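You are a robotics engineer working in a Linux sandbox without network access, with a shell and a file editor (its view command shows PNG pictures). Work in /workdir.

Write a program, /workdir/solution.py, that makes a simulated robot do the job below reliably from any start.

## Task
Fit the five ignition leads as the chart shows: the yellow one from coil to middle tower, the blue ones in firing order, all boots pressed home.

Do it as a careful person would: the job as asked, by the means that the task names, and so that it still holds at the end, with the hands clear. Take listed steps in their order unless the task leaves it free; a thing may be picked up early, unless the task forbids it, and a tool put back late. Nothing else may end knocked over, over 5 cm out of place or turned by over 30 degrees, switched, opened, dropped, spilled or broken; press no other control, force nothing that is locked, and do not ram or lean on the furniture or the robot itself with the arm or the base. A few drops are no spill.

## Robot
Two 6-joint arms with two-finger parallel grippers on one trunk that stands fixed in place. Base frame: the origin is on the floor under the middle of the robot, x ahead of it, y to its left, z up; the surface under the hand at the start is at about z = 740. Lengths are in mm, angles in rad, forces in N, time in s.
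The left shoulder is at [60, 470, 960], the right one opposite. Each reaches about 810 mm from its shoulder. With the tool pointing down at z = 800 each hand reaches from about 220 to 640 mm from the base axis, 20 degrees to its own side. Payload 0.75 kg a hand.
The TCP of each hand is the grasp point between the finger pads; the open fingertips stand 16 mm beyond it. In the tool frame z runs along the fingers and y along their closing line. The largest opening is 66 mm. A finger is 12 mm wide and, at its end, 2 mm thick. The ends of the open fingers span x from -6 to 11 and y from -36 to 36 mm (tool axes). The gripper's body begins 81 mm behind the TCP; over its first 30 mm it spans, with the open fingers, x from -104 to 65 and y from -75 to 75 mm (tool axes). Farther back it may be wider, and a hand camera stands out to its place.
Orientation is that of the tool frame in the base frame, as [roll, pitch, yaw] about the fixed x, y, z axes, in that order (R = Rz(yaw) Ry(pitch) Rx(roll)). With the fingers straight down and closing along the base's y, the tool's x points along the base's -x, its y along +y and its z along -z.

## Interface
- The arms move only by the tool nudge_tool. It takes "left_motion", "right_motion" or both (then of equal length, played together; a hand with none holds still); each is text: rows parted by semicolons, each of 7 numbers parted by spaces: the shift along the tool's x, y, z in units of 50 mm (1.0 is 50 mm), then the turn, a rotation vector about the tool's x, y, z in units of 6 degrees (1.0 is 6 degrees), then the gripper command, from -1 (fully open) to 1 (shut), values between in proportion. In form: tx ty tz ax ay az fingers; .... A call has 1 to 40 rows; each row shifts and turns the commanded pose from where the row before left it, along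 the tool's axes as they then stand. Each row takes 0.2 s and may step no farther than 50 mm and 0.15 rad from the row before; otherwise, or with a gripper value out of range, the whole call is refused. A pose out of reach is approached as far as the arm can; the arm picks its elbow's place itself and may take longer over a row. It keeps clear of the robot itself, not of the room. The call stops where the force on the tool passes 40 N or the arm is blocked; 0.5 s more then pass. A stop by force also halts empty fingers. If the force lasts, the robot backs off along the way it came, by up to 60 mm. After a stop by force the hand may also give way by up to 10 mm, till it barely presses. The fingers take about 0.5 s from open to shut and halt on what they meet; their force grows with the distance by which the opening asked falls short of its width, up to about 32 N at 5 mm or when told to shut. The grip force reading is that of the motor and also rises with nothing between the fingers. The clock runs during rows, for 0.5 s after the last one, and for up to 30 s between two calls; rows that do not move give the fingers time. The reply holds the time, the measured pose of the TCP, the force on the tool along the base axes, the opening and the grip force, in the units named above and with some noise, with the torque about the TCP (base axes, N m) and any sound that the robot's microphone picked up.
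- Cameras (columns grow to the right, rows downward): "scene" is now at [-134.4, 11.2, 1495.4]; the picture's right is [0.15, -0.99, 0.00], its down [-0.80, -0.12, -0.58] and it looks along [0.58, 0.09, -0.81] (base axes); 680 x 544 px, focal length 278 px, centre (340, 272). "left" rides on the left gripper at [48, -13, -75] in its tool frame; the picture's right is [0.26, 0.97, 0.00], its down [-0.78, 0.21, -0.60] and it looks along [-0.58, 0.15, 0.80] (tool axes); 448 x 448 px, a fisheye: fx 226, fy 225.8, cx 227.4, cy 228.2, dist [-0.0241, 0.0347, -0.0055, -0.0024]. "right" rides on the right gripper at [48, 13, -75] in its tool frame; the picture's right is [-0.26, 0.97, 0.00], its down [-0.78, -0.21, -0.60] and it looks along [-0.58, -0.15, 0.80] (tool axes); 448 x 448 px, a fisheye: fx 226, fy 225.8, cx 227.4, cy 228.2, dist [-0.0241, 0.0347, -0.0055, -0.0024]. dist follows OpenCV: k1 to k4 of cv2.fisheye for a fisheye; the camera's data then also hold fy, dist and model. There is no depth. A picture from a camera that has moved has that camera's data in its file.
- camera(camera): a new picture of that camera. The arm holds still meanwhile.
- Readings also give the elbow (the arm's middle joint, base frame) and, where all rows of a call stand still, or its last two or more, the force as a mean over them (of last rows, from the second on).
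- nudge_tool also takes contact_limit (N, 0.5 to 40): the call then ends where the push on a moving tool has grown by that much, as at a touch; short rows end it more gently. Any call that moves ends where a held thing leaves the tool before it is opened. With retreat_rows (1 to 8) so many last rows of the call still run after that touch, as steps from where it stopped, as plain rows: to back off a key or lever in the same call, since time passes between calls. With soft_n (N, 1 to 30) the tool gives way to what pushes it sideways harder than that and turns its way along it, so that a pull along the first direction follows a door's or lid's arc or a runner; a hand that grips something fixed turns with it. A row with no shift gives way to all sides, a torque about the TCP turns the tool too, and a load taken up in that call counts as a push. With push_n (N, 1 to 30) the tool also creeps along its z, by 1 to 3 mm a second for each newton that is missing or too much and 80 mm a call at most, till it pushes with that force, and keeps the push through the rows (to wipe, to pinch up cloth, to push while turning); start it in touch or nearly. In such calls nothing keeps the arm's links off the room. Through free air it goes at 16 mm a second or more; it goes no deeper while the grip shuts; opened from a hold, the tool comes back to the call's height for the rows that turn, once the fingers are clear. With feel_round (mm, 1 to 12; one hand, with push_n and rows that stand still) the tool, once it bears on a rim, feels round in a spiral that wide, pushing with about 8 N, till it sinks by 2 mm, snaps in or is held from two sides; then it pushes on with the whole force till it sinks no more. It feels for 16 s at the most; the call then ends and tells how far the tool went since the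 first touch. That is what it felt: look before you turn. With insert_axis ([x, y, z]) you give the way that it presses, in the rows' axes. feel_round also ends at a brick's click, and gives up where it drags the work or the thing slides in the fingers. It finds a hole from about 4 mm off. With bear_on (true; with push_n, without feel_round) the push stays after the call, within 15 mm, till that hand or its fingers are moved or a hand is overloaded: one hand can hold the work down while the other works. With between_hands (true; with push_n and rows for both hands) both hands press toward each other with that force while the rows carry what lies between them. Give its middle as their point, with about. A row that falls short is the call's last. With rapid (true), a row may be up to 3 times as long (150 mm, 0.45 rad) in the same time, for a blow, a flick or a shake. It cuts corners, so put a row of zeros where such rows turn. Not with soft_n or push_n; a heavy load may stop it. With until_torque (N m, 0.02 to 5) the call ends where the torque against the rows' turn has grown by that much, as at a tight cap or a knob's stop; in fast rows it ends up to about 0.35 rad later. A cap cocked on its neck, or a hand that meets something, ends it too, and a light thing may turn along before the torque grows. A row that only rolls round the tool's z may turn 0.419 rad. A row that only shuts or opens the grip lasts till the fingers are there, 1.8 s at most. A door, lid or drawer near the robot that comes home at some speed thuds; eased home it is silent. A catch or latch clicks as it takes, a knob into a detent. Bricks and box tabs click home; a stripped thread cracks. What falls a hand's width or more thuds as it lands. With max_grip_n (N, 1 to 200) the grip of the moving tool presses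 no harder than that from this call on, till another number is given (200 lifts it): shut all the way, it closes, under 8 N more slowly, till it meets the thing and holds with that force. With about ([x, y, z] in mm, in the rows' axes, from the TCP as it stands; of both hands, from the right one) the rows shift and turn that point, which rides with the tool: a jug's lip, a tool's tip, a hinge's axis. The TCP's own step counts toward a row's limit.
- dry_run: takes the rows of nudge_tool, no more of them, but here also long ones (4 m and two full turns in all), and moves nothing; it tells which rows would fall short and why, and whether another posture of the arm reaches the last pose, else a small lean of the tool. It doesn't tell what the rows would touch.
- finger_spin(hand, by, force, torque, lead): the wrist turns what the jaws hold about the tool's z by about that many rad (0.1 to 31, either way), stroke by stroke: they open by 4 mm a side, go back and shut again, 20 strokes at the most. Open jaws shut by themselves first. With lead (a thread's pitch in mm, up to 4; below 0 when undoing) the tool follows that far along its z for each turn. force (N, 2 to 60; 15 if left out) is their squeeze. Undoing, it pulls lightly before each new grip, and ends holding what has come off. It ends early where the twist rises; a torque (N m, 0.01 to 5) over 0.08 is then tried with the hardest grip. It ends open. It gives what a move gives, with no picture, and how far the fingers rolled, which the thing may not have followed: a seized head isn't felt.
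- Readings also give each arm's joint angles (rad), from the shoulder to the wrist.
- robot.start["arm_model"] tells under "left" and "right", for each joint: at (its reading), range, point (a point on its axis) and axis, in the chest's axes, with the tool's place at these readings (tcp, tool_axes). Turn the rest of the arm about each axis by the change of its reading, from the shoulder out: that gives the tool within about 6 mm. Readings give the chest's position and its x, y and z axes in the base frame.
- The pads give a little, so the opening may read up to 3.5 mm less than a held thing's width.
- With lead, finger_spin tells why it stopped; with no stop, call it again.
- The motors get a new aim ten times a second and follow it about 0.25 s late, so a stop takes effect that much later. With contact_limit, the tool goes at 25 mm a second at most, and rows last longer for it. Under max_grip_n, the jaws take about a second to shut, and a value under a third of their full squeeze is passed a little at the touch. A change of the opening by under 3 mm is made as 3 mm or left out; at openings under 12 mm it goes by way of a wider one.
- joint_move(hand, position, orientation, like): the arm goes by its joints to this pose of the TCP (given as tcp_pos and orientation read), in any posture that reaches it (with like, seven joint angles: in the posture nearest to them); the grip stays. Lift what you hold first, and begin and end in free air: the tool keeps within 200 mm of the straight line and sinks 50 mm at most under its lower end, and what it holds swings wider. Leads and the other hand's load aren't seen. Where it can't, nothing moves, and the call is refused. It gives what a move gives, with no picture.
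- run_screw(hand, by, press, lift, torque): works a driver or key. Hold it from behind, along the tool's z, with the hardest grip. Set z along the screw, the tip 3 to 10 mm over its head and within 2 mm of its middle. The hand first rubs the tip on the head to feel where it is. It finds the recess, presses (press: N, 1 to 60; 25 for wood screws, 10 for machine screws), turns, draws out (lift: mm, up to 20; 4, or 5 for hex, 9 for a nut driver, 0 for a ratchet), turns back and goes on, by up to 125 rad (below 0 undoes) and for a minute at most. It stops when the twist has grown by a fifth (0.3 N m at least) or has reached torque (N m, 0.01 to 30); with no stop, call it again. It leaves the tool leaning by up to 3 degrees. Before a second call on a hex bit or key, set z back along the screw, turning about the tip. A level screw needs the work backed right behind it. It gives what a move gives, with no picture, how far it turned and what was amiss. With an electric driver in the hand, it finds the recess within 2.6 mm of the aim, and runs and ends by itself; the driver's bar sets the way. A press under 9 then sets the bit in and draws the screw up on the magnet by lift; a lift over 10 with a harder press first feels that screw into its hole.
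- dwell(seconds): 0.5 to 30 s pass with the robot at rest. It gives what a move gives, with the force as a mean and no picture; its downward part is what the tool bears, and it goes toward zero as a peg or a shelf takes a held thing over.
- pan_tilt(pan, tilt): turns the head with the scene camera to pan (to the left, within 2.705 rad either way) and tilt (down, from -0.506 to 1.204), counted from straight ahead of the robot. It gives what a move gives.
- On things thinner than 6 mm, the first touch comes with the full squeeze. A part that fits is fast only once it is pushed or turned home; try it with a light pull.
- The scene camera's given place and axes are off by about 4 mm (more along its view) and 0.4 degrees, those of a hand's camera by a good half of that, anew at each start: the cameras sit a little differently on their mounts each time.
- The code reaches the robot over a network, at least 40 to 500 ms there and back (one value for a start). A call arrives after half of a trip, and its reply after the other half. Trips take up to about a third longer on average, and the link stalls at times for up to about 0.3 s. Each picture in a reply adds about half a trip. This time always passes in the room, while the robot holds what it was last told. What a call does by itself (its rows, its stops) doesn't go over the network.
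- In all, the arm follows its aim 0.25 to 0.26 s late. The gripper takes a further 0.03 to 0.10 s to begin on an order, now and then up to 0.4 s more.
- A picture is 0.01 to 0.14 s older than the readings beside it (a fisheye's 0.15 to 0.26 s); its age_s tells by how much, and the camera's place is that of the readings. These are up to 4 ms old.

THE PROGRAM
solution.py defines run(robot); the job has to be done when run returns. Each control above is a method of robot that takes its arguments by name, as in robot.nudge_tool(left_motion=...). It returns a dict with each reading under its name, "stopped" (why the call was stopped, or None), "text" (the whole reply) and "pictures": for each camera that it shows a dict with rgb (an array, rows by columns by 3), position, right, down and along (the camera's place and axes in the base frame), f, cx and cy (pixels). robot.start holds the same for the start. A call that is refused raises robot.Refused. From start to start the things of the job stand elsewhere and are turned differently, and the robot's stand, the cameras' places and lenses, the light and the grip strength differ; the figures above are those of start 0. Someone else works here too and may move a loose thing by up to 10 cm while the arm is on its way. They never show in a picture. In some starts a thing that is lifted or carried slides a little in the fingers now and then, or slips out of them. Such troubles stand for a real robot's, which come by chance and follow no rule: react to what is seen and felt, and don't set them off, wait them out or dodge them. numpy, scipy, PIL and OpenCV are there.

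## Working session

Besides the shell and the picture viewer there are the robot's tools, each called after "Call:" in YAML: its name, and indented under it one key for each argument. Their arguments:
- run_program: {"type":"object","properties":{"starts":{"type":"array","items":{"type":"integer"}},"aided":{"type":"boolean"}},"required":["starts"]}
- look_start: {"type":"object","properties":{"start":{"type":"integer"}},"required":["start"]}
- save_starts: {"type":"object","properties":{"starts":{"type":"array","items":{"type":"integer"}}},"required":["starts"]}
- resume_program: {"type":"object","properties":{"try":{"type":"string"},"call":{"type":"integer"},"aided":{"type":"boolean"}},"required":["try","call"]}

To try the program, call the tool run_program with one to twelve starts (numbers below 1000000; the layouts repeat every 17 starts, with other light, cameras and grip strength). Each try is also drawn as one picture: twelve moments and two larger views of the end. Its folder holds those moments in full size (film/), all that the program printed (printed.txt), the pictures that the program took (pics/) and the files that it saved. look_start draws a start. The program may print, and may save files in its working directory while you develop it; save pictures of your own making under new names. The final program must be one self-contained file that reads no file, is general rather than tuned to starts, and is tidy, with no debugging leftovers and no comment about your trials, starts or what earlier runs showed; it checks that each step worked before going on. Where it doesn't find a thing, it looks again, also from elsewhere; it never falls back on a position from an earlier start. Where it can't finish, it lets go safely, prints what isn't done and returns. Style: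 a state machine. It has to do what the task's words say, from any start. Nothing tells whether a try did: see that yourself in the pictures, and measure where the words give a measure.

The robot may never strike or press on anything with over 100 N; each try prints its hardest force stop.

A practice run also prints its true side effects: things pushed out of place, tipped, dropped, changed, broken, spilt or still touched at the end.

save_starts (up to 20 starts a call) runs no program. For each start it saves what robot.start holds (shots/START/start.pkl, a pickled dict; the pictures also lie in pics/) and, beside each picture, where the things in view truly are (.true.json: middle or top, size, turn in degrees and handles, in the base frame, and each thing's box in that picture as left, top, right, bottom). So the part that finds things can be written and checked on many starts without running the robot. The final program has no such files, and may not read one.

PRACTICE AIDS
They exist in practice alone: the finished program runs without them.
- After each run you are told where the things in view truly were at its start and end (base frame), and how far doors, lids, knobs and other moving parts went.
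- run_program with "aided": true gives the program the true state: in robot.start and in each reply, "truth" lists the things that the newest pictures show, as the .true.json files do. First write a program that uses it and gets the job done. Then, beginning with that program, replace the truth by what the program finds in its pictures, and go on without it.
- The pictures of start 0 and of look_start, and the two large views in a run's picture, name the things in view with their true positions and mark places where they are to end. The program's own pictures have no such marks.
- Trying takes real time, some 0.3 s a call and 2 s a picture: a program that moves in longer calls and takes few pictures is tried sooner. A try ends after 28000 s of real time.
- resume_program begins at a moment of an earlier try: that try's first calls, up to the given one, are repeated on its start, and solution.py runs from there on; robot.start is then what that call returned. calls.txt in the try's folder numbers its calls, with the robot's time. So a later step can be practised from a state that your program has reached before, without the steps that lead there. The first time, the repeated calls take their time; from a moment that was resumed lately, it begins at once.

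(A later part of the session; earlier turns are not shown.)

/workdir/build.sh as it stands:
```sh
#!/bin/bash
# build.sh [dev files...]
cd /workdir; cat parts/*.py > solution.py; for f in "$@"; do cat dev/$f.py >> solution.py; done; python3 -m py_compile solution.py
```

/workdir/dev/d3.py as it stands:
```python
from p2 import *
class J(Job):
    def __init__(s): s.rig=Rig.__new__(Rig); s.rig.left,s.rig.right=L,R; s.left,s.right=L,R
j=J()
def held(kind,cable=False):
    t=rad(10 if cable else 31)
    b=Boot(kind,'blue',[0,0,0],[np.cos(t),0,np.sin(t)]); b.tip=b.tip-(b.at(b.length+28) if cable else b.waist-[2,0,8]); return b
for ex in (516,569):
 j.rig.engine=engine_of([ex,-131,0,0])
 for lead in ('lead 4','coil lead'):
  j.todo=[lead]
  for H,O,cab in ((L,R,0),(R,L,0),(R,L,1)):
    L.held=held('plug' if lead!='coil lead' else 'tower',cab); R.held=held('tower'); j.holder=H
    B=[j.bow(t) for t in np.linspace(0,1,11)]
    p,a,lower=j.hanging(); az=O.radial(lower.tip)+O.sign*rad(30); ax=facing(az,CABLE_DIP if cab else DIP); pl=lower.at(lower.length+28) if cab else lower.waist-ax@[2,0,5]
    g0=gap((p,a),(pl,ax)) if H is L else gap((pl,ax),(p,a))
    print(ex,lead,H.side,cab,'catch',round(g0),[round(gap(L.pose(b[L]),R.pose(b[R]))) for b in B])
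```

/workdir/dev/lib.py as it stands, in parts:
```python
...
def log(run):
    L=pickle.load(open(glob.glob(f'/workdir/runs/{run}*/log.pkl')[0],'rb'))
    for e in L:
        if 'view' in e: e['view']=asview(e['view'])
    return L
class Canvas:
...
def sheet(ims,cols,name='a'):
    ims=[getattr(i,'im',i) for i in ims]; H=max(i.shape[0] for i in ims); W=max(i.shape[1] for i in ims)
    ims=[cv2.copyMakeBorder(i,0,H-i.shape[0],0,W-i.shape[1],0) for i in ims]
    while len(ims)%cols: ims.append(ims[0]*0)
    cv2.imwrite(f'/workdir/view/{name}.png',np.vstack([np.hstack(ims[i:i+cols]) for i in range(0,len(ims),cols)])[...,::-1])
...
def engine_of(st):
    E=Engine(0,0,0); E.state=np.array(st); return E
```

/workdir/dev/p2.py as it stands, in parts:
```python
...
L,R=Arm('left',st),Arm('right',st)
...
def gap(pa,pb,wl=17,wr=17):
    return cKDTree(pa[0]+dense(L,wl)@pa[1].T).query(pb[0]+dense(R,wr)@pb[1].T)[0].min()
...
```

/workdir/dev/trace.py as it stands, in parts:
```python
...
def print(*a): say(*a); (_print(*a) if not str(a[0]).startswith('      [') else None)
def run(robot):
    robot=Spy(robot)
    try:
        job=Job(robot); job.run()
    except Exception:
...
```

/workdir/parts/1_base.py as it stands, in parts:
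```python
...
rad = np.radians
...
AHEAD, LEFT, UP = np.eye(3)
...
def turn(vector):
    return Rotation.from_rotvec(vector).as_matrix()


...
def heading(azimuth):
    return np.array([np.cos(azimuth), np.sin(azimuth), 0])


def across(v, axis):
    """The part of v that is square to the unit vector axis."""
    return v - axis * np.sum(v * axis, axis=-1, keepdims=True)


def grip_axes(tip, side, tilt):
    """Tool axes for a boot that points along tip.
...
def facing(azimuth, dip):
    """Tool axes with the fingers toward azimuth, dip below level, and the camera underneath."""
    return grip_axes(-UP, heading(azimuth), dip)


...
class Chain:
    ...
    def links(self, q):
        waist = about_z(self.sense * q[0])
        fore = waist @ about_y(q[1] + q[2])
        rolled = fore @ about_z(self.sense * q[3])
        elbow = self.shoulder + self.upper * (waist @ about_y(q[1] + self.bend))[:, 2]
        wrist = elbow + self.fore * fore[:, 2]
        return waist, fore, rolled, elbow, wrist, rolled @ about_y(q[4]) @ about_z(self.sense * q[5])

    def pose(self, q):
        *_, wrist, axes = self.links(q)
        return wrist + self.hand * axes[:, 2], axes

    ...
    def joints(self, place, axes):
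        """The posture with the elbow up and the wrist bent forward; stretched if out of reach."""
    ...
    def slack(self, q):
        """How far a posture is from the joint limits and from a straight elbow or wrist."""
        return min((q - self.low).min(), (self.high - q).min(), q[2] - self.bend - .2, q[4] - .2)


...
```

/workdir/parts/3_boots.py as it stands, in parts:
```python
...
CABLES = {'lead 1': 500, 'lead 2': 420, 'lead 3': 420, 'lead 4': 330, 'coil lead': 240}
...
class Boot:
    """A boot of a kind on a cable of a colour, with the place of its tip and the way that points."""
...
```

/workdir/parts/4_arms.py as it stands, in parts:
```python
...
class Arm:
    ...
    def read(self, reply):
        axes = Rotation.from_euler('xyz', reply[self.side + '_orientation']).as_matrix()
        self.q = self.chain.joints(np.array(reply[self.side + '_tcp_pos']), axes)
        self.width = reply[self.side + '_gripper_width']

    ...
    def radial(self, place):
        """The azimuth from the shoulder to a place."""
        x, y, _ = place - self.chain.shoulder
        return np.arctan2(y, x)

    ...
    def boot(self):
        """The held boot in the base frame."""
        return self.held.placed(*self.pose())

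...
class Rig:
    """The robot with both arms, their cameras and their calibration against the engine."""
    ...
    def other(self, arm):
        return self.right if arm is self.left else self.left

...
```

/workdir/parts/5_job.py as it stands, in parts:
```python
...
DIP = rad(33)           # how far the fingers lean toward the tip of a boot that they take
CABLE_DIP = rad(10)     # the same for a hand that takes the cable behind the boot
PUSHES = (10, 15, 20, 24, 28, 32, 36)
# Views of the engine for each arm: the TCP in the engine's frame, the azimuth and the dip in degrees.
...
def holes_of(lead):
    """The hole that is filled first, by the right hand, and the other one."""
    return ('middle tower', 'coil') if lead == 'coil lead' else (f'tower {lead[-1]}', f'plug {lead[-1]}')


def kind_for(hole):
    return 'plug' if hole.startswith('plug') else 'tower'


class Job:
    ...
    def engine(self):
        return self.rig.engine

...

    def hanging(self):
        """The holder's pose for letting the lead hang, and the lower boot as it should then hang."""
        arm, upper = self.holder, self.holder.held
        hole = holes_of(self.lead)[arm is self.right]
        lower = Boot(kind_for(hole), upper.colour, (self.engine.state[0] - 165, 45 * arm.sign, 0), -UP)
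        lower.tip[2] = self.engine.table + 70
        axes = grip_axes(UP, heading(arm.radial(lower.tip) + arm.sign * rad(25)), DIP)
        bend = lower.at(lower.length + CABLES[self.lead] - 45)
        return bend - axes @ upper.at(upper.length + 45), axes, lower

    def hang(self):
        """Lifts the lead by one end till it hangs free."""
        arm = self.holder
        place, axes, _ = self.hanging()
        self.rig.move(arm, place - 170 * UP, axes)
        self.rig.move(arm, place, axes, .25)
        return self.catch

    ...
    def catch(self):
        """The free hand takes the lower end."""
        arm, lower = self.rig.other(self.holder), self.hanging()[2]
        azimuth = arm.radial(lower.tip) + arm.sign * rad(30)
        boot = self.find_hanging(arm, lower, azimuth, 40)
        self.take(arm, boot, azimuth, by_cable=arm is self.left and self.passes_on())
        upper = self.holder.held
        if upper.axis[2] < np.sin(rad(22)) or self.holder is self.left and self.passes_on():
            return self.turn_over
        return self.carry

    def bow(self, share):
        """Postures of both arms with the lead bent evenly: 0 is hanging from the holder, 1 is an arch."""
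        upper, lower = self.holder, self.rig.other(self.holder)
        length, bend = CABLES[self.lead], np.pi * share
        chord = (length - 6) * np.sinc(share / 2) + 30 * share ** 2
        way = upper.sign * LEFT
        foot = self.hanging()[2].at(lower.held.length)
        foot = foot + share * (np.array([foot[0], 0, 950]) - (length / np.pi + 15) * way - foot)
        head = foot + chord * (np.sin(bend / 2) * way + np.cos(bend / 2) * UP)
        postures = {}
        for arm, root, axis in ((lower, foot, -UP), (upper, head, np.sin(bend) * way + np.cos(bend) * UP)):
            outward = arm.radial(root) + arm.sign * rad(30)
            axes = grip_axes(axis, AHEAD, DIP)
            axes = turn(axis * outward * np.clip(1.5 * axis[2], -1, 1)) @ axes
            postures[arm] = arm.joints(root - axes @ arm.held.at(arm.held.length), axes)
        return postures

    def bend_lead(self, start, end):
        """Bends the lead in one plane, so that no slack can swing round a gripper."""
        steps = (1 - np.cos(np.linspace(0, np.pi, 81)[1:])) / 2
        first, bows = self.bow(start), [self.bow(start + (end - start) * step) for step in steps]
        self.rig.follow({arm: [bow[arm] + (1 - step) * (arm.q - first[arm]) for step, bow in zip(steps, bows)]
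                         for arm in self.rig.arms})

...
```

View /workdir/view/a.png

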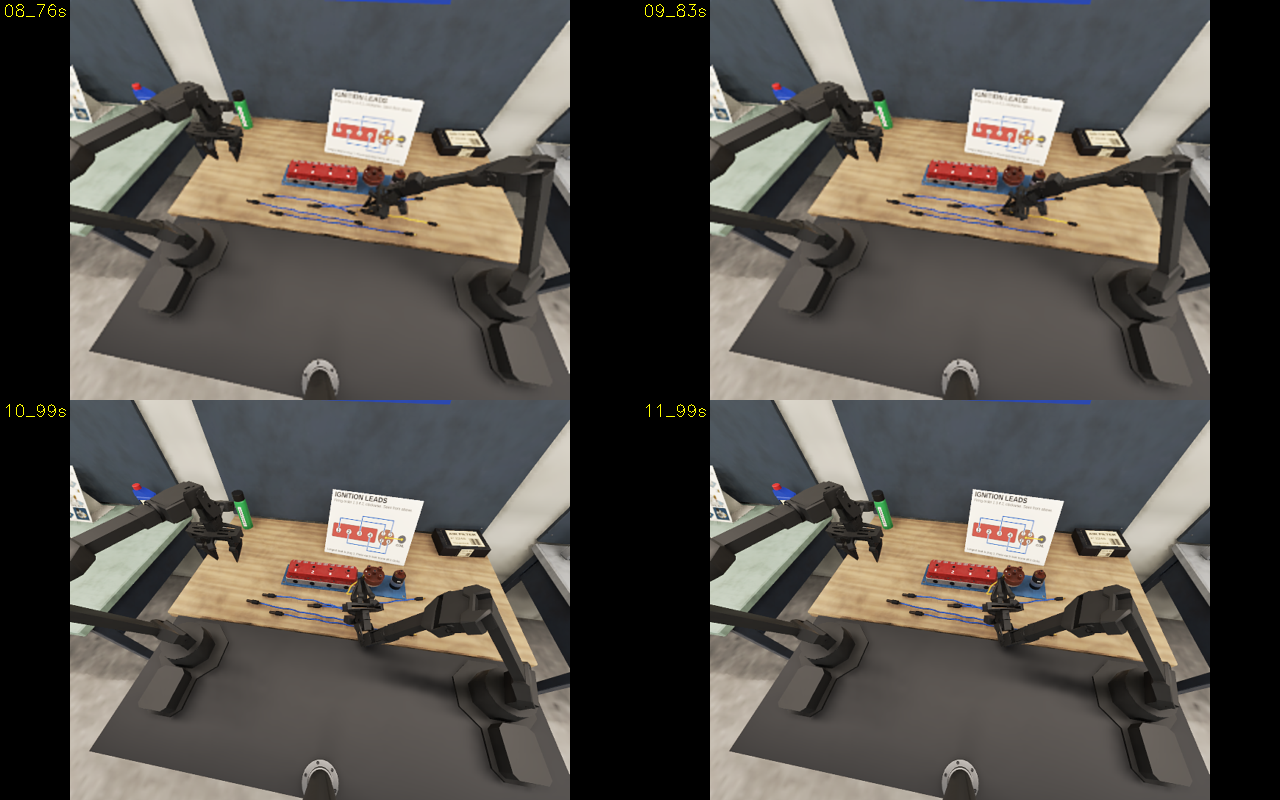

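```bash
cd /workdir
python3 - <<'E'
p='parts/5_job.py'; s=open(p).read()
s=s.replace("axes = grip_axes(UP, heading(arm.radial(lower.tip) + arm.sign * rad(25)), DIP)","axes = grip_axes(UP, heading(arm.radial(lower.tip) + arm.sign * rad(30)), HANG_DIP)")
s=s.replace("PUSHES =","HANG_DIP = rad(12)      # and for one that lets a lead hang, which keeps its bracket off the cable\nPUSHES =")
s=s.replace("axes = grip_axes(axis, AHEAD, DIP)","axes = grip_axes(axis, AHEAD, DIP if arm is lower else HANG_DIP + share * (DIP - HANG_DIP))")
open(p,'w').write(s)
E
./build.sh hooks trace x5; cd dev; python3 d3.py | head -6
```

```text
516 lead 4 left 0 catch 86 [84, 82, 82, 83, 87, 101, 121, 145, 142, 138, 138]
516 lead 4 right 0 catch 86 [84, 82, 82, 83, 87, 101, 121, 145, 142, 138, 138]
516 lead 4 right 1 catch 72 [50, 48, 51, 60, 72, 84, 104, 128, 131, 133, 138]
516 coil lead left 0 catch 9 [21, 18, 15, 15, 23, 32, 49, 76, 81, 82, 87]
516 coil lead right 0 catch 9 [21, 18, 15, 15, 23, 32, 49, 76, 81, 82, 87]
516 coil lead right 1 catch 24 [15, 10, 8, 4, 13, 31, 45, 67, 76, 81, 89]
```

Call:
run_program:
  starts: [0]
  aided: true

```text
start 0: the program ran to its end; ended at 203 s after 88 calls; force stops 0; side effects: none; picture: runs/018_start0/film.png
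truly, at the start (base frame, mm): blue plug lead middle [287.0, -14.0, 744.0]; plug boot middle [293.0, 267.0, 749.0], turned 179.0 degrees; tower boot middle [282.0, -288.0, 748.0], turned 179.0 degrees; blue plug lead middle [318.0, 146.0, 744.0]; plug boot middle [335.0, 387.0, 749.0], turned 176.0 degrees; tower boot middle [301.0, -87.0, 748.0], turned 176.0 degrees; blue plug lead middle [407.0, -122.0, 744.0]; plug boot middle [356.0, 113.0, 749.0], turned -174.0 degrees; tower boot middle [468.0, -348.0, 748.0], turned -166.0 degrees; blue plug lead middle [377.0, 132.0, 748.0]; plug boot middle [380.0, 327.0, 749.0], turned -178.0 degrees; tower boot middle [345.0, -53.0, 749.0], turned -7.0 degrees; yellow coil lead middle [357.0, -244.0, 745.0]; tower boot middle [365.0, -100.0, 748.0], turned 178.0 degrees; tower boot middle [343.0, -387.0, 748.0], turned 173.0 degrees
truly, at the end (base frame, mm): blue plug lead middle [287.0, -14.0, 744.0]; plug boot middle [293.0, 267.0, 749.0], turned 179.0 degrees; tower boot middle [282.0, -288.0, 748.0], turned 179.0 degrees; blue plug lead middle [318.0, 146.0, 744.0]; plug boot middle [335.0, 387.0, 749.0], turned 176.0 degrees; tower boot middle [301.0, -87.0, 748.0], turned 176.0 degrees; blue plug lead middle [407.0, -122.0, 744.0]; plug boot middle [356.0, 113.0, 749.0], turned -174.0 degrees; tower boot middle [468.0, -348.0, 748.0], turned -166.0 degrees; blue plug lead middle [379.0, 133.0, 748.0]; plug boot middle [380.0, 327.0, 749.0], turned -177.0 degrees; tower boot middle [334.0, -48.0, 748.0], turned -17.0 degrees; yellow coil lead middle [565.0, -166.0, 901.0]; tower boot middle [613.0, -79.0, 818.0], turned 81.0 degrees; tower boot middle [530.0, -242.0, 858.0], turned 92.0 degrees
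[('tower boot', [613.0, -79.0, 818.0], 81.0, 30), ('tower boot', [530.0, -242.0, 858.0], 92.0, 0)]
[('tower boot', [613.0, -79.0, 818.0], 81.0, 30), ('tower boot', [530.0, -242.0, 858.0], 92.0, 0)]
[('tower boot', [613.0, -79.0, 818.0], 81.0, 30), ('tower boot', [530.0, -242.0, 858.0], 92.0, 0)]
```

```bash
cd /workdir && sed -n '12,$p' runs/018_start0/trace.txt | cut -c1-200; cat > dev/s1.py <<'E'
from lib import *
L=log(sys.argv[1]); S=[e for e in L if e['tag']=='scene']
a,b=(int(sys.argv[2]),int(sys.argv[3])) if len(sys.argv)>3 else (0,99)
at=eval(sys.argv[4]) if len(sys.argv)>4 else (480,-100,880)
sheet([Canvas(e['view'],2,at,(107,80)) for e in S[a:b]],3)
E
cd dev; python3 s1.py 018 1 10 "(480,-170,880)"
```

```text
== hang ['coil lead'] call 38 t 85.9
   seat coil 70
   gauge right [25.98 -1.84 26.54] 30.6 0.81
   gauge right [26.04 -1.76 26.48] 29.8 0.82
      nudge miss [ 0.08 -0.52  0.05] F 0 [3.0, 1.2, 4.3] 
      nudge miss [ 0.08 -0.43  1.03] F 0 [2.9, -0.8, 4.6] 
      nudge miss [ 0.38 -0.35  3.4 ] F 0 [-6.1, -0.6, 7.5] 
      nudge miss [ 0.68 -0.36  6.28] F 0 [-7.6, -1.4, 8.5] 
   gauge right [26.33 -1.64 25.99] 29.0 0.82
      nudge miss [ 2.29 -0.13  0.45] F 0 [-5.5, -2.1, 4.4] 
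      nudge miss [ 1.39 -0.15  0.71] F 0 [2.8, 1.0, 3.7] 
      nudge miss [1.48 0.03 2.07] F 0 [2.9, 0.3, 5.4] 
      nudge miss [1.48 0.41 3.64] F 0 [2.0, 1.1, 6.3] 
      nudge miss [1.28 0.89 2.86] F 10.0 [6.5, 2.8, 16.6] 
      nudge miss [0.97 1.08 2.05] F 15.0 [9.7, 3.2, 19.9] 
      nudge miss [0.57 0.58 1.15] F 20.0 [6.0, 4.3, 23.7] 
      [76] ['heard: snap']
      nudge miss [ 0.57 -0.11 -0.34] F 24.0 [11.5, 4.7, 27.8] click
   SEATED coil right tip-hole along/side/z [  3.2   -1.18 -14.58] axis [-0.   -0.01 -1.  ]
[('tower boot', [613.0, -79.0, 818.0], 81.0, 30), ('tower boot', [530.0, -242.0, 858.0], 92.0, 0)]
[('tower boot', [613.0, -79.0, 818.0], 81.0, 30), ('tower boot', [530.0, -242.0, 858.0], 92.0, 0)]
[('tower boot', [613.0, -79.0, 818.0], 81.0, 30), ('tower boot', [530.0, -242.0, 858.0], 92.0, 0)]
```

View /workdir/view/a.png

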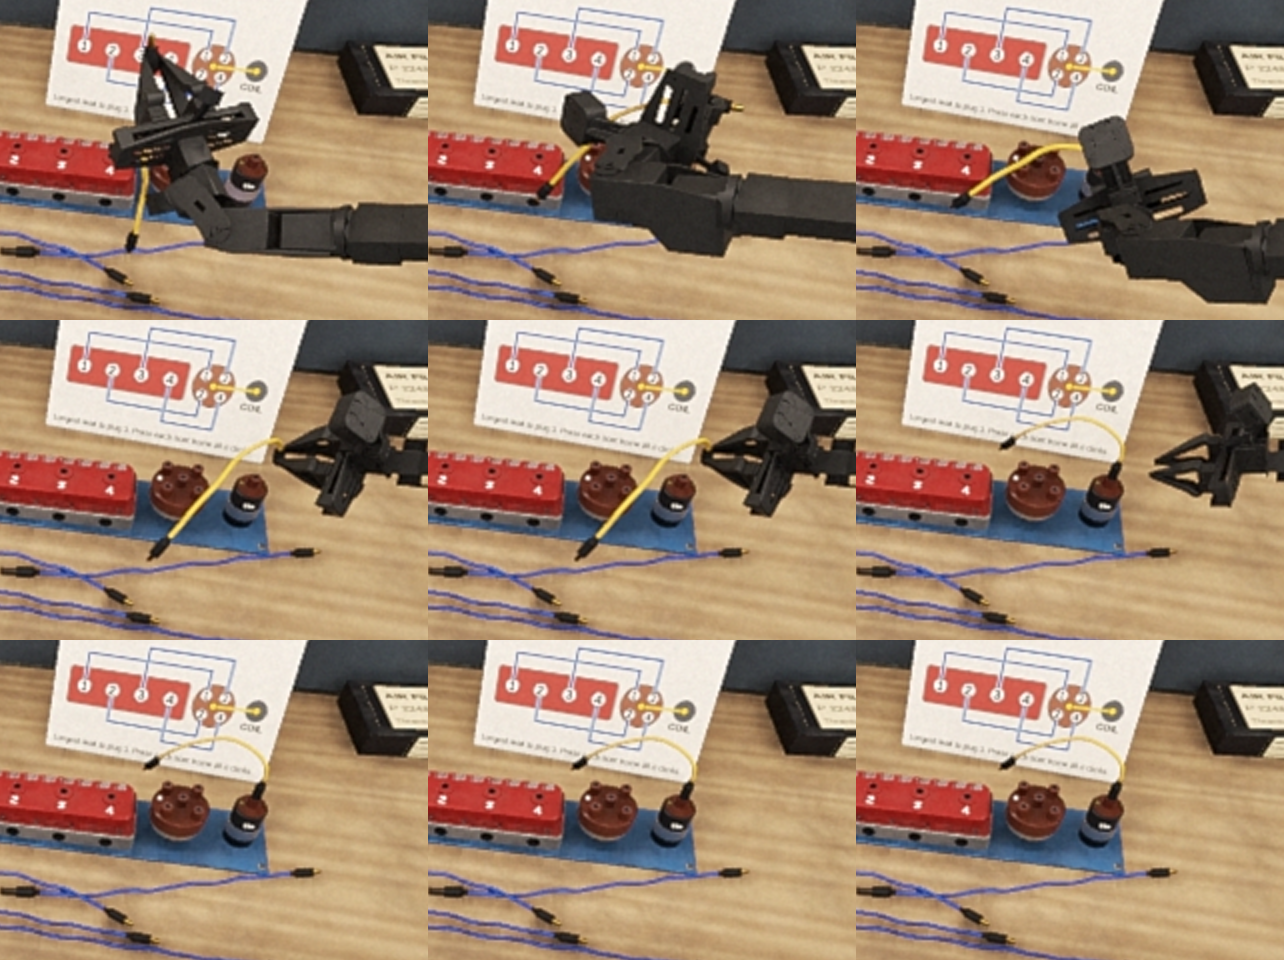

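```bash
cd /workdir
cat > dev/rod.py <<'E'
from lib import *
from scipy.optimize import minimize
def planar(L,th0,kw,kW,boot=52,init=None,n=40):
    # th measured from UP toward +r
    ds=L/n
    def pos(th):
        return np.cumsum(np.c_[np.sin(th),np.cos(th)]*ds,0)
    def E(th):
        d=np.diff(np.r_[th0,th]); w=np.r_[2,np.ones(n-1)]; P=pos(th)
        return (w*d*d).sum()/2/ds+kw*ds*(P[:,1]-ds/2*np.cos(th)).sum()+kW*(P[-1,1]+boot/2*np.cos(th[-1]))
    th=minimize(E,np.linspace(th0,np.pi*.9,n),method='BFGS',options=dict(gtol=1e-9)).x; P=pos(th)
    return P[-1]+boot/2*np.array([np.sin(th[-1]),np.cos(th[-1])]),np.degrees(th[-1]),P.mean(0),P
if __name__=='__main__':
  def res(x):
    c,t,m,_=planar(240,0,np.exp(x[0]),np.exp(x[1])); return np.r_[c-[183,818-884],t-150,.3*(m-[84,901-884])]
  r=least_squares(res,np.log([1e-6,1e-4]),diff_step=1e-3); print(np.exp(r.x),r.fun); kw,kW=np.exp(r.x)
  for L in (240,330,420,500):
    for a in (20,40,55):
      c,t,m,P=planar(L,np.pi-rad(a),kw,kW); print(L,a,'root',P[-1].round(1),'tilt',round(180-t,1),'s',round(P[-1,0]/np.sin(rad(a))), 'centre',c.round())
E
cd dev; python3 rod.py
```

```text
[0. 0.] [ 0.23 -0.17  0.34  1.16  1.02]
240 20 root [  31.  -237.1] tilt 2.5 s 91 centre [  32. -263.]
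240 40 root [  61.  -228.6] tilt 5.0 s 95 centre [  63. -254.]
240 55 root [  82.3 -218.6] tilt 6.9 s 100 centre [  85. -244.]
330 20 root [  31.1 -327.3] tilt 0.9 s 91 centre [  32. -353.]
330 40 root [  61.3 -319.1] tilt 1.8 s 95 centre [  62. -345.]
330 55 root [  82.8 -309.6] tilt 2.6 s 101 centre [  84. -336.]
420 20 root [  30.6 -417.3] tilt 0.3 s 90 centre [  31. -443.]
420 40 root [  60.4 -409.5] tilt 0.7 s 94 centre [  61. -435.]
420 55 root [  81.6 -400.2] tilt 0.9 s 100 centre [  82. -426.]
500 20 root [  30.  -497.4] tilt 0.1 s 88 centre [  30. -523.]
500 40 root [  59.2 -489.7] tilt 0.3 s 92 centre [  59. -516.]
500 55 root [  80.  -480.7] tilt 0.4 s 98 centre [  80. -507.]
```

```bash
cd /workdir && python3 - <<'E'
p='parts/5_job.py'; s=open(p).read()
a=s.index('    def hanging(self):'); b=s.index('    def hang(self):')
s=s[:a]+'''    def dangling(self):
        """The lower boot as it should hang under the holder."""
        hole = holes_of(self.lead)[self.holder is self.right]
        tip = self.engine.state[0] - 150, 45 * self.holder.sign, self.engine.table + 80
        return Boot(kind_for(hole), self.holder.held.colour, tip, -UP)

    def hang_pose(self):
        """The holder's pose for that, given how stiffly the cable leaves the upper boot."""
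        arm, upper, lower = self.holder, self.holder.held, self.dangling()
        axes = grip_axes(UP, heading(arm.radial(lower.tip) + arm.sign * HANG_OUT), HANG_DIP)
        way = axes @ upper.axis
        root = lower.at(lower.length + CABLES[self.lead] - STIFF / 2 * (1 - way[2])) + STIFF * across(way, UP)
        return root - axes @ upper.at(upper.length), axes

'''+s[b:]
s=s.replace("place, axes, _ = self.hanging()","place, axes = self.hang_pose()").replace("self.hanging()[2]","self.dangling()")
s=s.replace("PUSHES =","HANG_OUT = rad(30)\nSTIFF = 92              # how far a hanging cable keeps the lean of its boot, in effect\nPUSHES =")
a=s.index('    def bow(self, share):'); b=s.index('    def bend_lead(')
s=s[:a]+'''    def bow(self, share):
        """Postures of both arms with the lead bent evenly: 0 is hanging from the holder, 1 is an arch."""
        upper, lower = self.holder, self.rig.other(self.holder)
        length, bend, way = CABLES[self.lead], np.pi * share, upper.sign * LEFT
        foot = self.dangling().at(lower.held.length)
        foot = foot + share * (np.array([foot[0] - 10, 0, 950]) - (length / np.pi + 15) * way - foot)
        head = foot + (length * np.sinc(share / 2) + 30 * share ** 2) * (np.sin(bend / 2) * way + np.cos(bend / 2) * UP)
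        postures = {}
        for arm, root, axis in ((lower, foot, -UP), (upper, head, np.sin(bend) * way + np.cos(bend) * UP)):
            outward = arm.radial(root) + arm.sign * rad(30)
            axes = turn(axis * outward * np.clip(1.5 * axis[2], -1, 1)) @ grip_axes(axis, AHEAD, DIP)
            postures[arm] = arm.joints(root - axes @ arm.held.at(arm.held.length), axes)
        return postures

'''+s[b:]
open(p,'w').write(s)
E
cat > dev/d3.py <<'E'
import p2,lib
from p2 import *
class J(Job):
    def __init__(s): s.rig=Rig.__new__(Rig); s.rig.left,s.rig.right=L,R; s.left,s.right=L,R
j=J()
def held(kind,cable=False):
    t=rad(10 if cable else 31)
    b=Boot(kind,'blue',[0,0,0],[np.cos(t),0,np.sin(t)]); b.tip=b.tip-(b.at(b.length+28) if cable else b.waist-[2,0,8]); return b
j.rig.engine=engine_of([int(sys.argv[1]),-131,0,0]); j.todo=['coil lead']
for hd in (12,0,-10,-20):
 for ho in (15,30):
  lib.HANG_DIP=rad(hd); lib.HANG_OUT=rad(ho)
  for H,O,cab in ((L,R,0),(R,L,1)):
    L.held=held('tower',cab); R.held=held('tower'); j.holder=H
    p,a=j.hang_pose(); lower=j.dangling(); az=O.radial(lower.tip)+O.sign*rad(30); ax=facing(az,CABLE_DIP if cab else DIP); pl=lower.at(lower.length+28) if cab else lower.waist-ax@[2,0,5]
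    def G(ph,po,w=17): return gap(ph,po,17,w) if H is L else gap(po,ph,w,17)
    g0=[round(G((p,a),(q,x),w)) for q,x,w in ((pl,ax,17),(pl-35*heading(az),ax,32),(lower.waist-75*heading(az)+20*UP,facing(az,DIP),66))]
    H.q=H.joints(p,a); O.q=O.joints(pl,ax); first=j.bow(0); gs=[];sl=[]
    for t in np.linspace(0,1,11):
        b=j.bow(t); q={m:b[m]+(1-t)*(m.q-first[m]) for m in (L,R)}; gs.append(round(gap(L.pose(q[L]),R.pose(q[R])))); sl.append(H.chain.slack(q[H]))
    print(hd,ho,H.side,cab,'catch',g0,gs,'slack %.2f %.2f'%(sl[0],min(sl)),np.degrees(H.q).round(),H.chain.links(H.q)[4].round())
E
cd dev; python3 d3.py 516
```

```text
12 15 left 0 catch [3, 23, 55] [3, 3, 3, 6, 24, 47, 69, 83, 81, 82, 89] slack 0.42 0.42 [  61.   10.  112. -151.   49.  -25.] [ 238.  150. 1086.]
12 15 right 1 catch [36, 61, 55] [36, 16, 4, 6, 5, 22, 45, 62, 67, 78, 91] slack 0.42 0.42 [  61.   10.  112. -151.   49.  -25.] [ 238. -150. 1086.]
12 30 left 0 catch [3, 10, 40] [3, 1, 1, 3, 5, 15, 41, 70, 75, 80, 89] slack 0.79 0.43 [  67.   14.  106. -130.   59.  -43.] [ 215.  113. 1086.]
12 30 right 1 catch [21, 52, 40] [21, 12, 5, 4, 1, 7, 27, 56, 66, 77, 91] slack 0.79 0.43 [  67.   14.  106. -130.   59.  -43.] [ 215. -113. 1086.]
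0 15 left 0 catch [12, 30, 56] [12, 4, 2, 6, 25, 48, 65, 79, 78, 79, 89] slack 0.35 0.35 [  60.   10.  105. -137.   31.  -38.] [ 251.  139. 1123.]
0 15 right 1 catch [36, 68, 56] [36, 13, 5, 4, 3, 21, 39, 55, 61, 73, 91] slack 0.35 0.35 [  60.   10.  105. -137.   31.  -38.] [ 251. -139. 1123.]
0 30 left 0 catch [9, 22, 40] [9, 3, 3, 1, 4, 12, 36, 66, 73, 77, 89] slack 0.60 0.43 [  65.   13.  100. -114.   46.  -57.] [ 231.  106. 1123.]
0 30 right 1 catch [22, 52, 40] [22, 11, 8, 4, 2, 5, 16, 49, 61, 73, 91] slack 0.60 0.43 [  65.   13.  100. -114.   46.  -57.] [ 231. -106. 1123.]
-10 15 left 0 catch [22, 39, 59] [22, 5, 2, 2, 6, 27, 49, 71, 73, 76, 89] slack 0.16 0.16 [  59.   11.   97. -109.   21.  -66.] [ 266.  127. 1152.]
-10 15 right 1 catch [36, 68, 59] [36, 17, 10, 2, 1, 2, 20, 48, 57, 71, 91] slack 0.16 0.16 [  59.   11.   97. -109.   21.  -66.] [ 266. -127. 1152.]
-10 30 left 0 catch [20, 33, 45] [20, 4, 1, 2, 3, 14, 31, 59, 70, 76, 89] slack 0.47 0.43 [ 63.  14.  93. -95.  38. -76.] [ 248.   98. 1152.]
-10 30 right 1 catch [23, 53, 45] [23, 10, 8, 2, 3, 2, 8, 41, 58, 71, 91] slack 0.47 0.43 [ 63.  14.  93. -95.  38. -76.] [ 248.  -98. 1152.]
-20 15 left 0 catch [34, 50, 65] [34, 10, 1, 3, 6, 24, 36, 52, 67, 74, 89] slack 0.15 0.15 [  58.   13.   88.  -62.   20. -113.] [ 284.  112. 1179.]
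-20 15 right 1 catch [40, 72, 65] [40, 23, 7, 1, 1, 3, 8, 31, 56, 70, 91] slack 0.15 0.15 [  58.   13.   88.  -62.   20. -113.] [ 284. -112. 1179.]
-20 30 left 0 catch [33, 46, 55] [33, 7, 2, 1, 3, 21, 31, 51, 67, 74, 89] slack 0.45 0.43 [  61.   16.   84.  -70.   37. -100.] [ 269.   89. 1179.]
-20 30 right 1 catch [32, 58, 55] [32, 9, 5, 2, 1, 2, 6, 32, 55, 69, 91] slack 0.45 0.43 [  61.   16.   84.  -70.   37. -100.] [ 269.  -89. 1179.]
```

```bash
cd /workdir/dev && cat > r2.py <<'E'
from rod import *
def res(x):
    c,t,m,_=planar(240,0,np.exp(x[0]),np.exp(x[1])); return np.r_[c-[183,818-884],t-150,.3*(m-[84,901-884])]
r=least_squares(res,np.log([1e-6,1e-4]),diff_step=1e-3); kw,kW=np.exp(r.x); print(kw,kW)
for a in (25,35,45):
  for L in (240,330,420,500):
    for f,b in ((1,52),(1.6,66)):
      c,t,m,P=planar(L,rad(a),kw,kW*f,b); print(a,L,f,'root',P[-1].round(),'tilt',round(180-t,1),'top',P[:,1].max().round())
E
python3 r2.py; cat p3.py
```

```text
7.005985598681495e-08 0.00010680356164513543
25 240 1 root [170. -88.] tilt 23.4 top 30.0
25 240 1.6 root [ 140. -123.] tilt 10.7 top 24.0
25 330 1 root [ 175. -187.] tilt 8.5 top 29.0
25 330 1.6 root [ 142. -216.] tilt 3.1 top 23.0
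25 420 1 root [ 174. -282.] tilt 3.0 top 28.0
25 420 1.6 root [ 141. -308.] tilt 0.9 top 23.0
25 500 1 root [ 171. -365.] tilt 1.2 top 27.0
25 500 1.6 root [ 139. -389.] tilt 0.3 top 22.0
35 240 1 root [ 167. -105.] tilt 21.2 top 23.0
35 240 1.6 root [ 137. -135.] tilt 9.8 top 18.0
35 330 1 root [ 171. -203.] tilt 7.7 top 22.0
35 330 1.6 root [ 139. -228.] tilt 2.9 top 18.0
35 420 1 root [ 170. -297.] tilt 2.8 top 21.0
35 420 1.6 root [ 138. -320.] tilt 0.8 top 17.0
35 500 1 root [ 167. -380.] tilt 1.1 top 21.0
35 500 1.6 root [ 136. -401.] tilt 0.3 top 17.0
45 240 1 root [ 162. -121.] tilt 19.3 top 16.0
45 240 1.6 root [ 133. -148.] tilt 8.9 top 13.0
45 330 1 root [ 166. -218.] tilt 7.0 top 15.0
45 330 1.6 root [ 134. -240.] tilt 2.6 top 12.0
45 420 1 root [ 164. -311.] tilt 2.5 top 15.0
45 420 1.6 root [ 133. -332.] tilt 0.7 top 12.0
45 500 1 root [ 161. -394.] tilt 1.0 top 14.0
45 500 1.6 root [ 132. -413.] tilt 0.2 top 12.0
from p2 import *
def P(p,az,dip,g=(2,0,5)): A=facing(rad(az),rad(dip)); return np.array(p,float)-A@g,A
for o in ((533,-27),(527,-128),(568,-234),(516,-235)):
    E=Engine(*o,0); print(o)
    for w in ((-75,140,915),):
      for azl in (-45,-35,-25):
        for dip in (0,10):
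          l=P(E.at(w),azl,dip,(2,0,0))
          print('  wait',w,azl,dip,J(L,*l),'room %.0f'%E.clearance(L.hull(*l)).min(),[round(min(gap(l,P(E.at(h)+k*UP,azr,33)) for k in (16,60))) for h in ((0,0,836),(-25,-25,836)) for azr in (-10,10)])
    for w in ((-110,95,915),):
      for azl,dip in ((-35,0),(-35,10)):
          l=P(E.at(w),azl,dip,(2,0,0))
          print('  hand',w,azl,dip,J(L,*l),[(azr,round(gap(l,P(E.at(w)-45*UP,azr,33),7,36)),J(R,*P(E.at(w)-45*UP,azr,33))) for azr in (65,80,95)])
```

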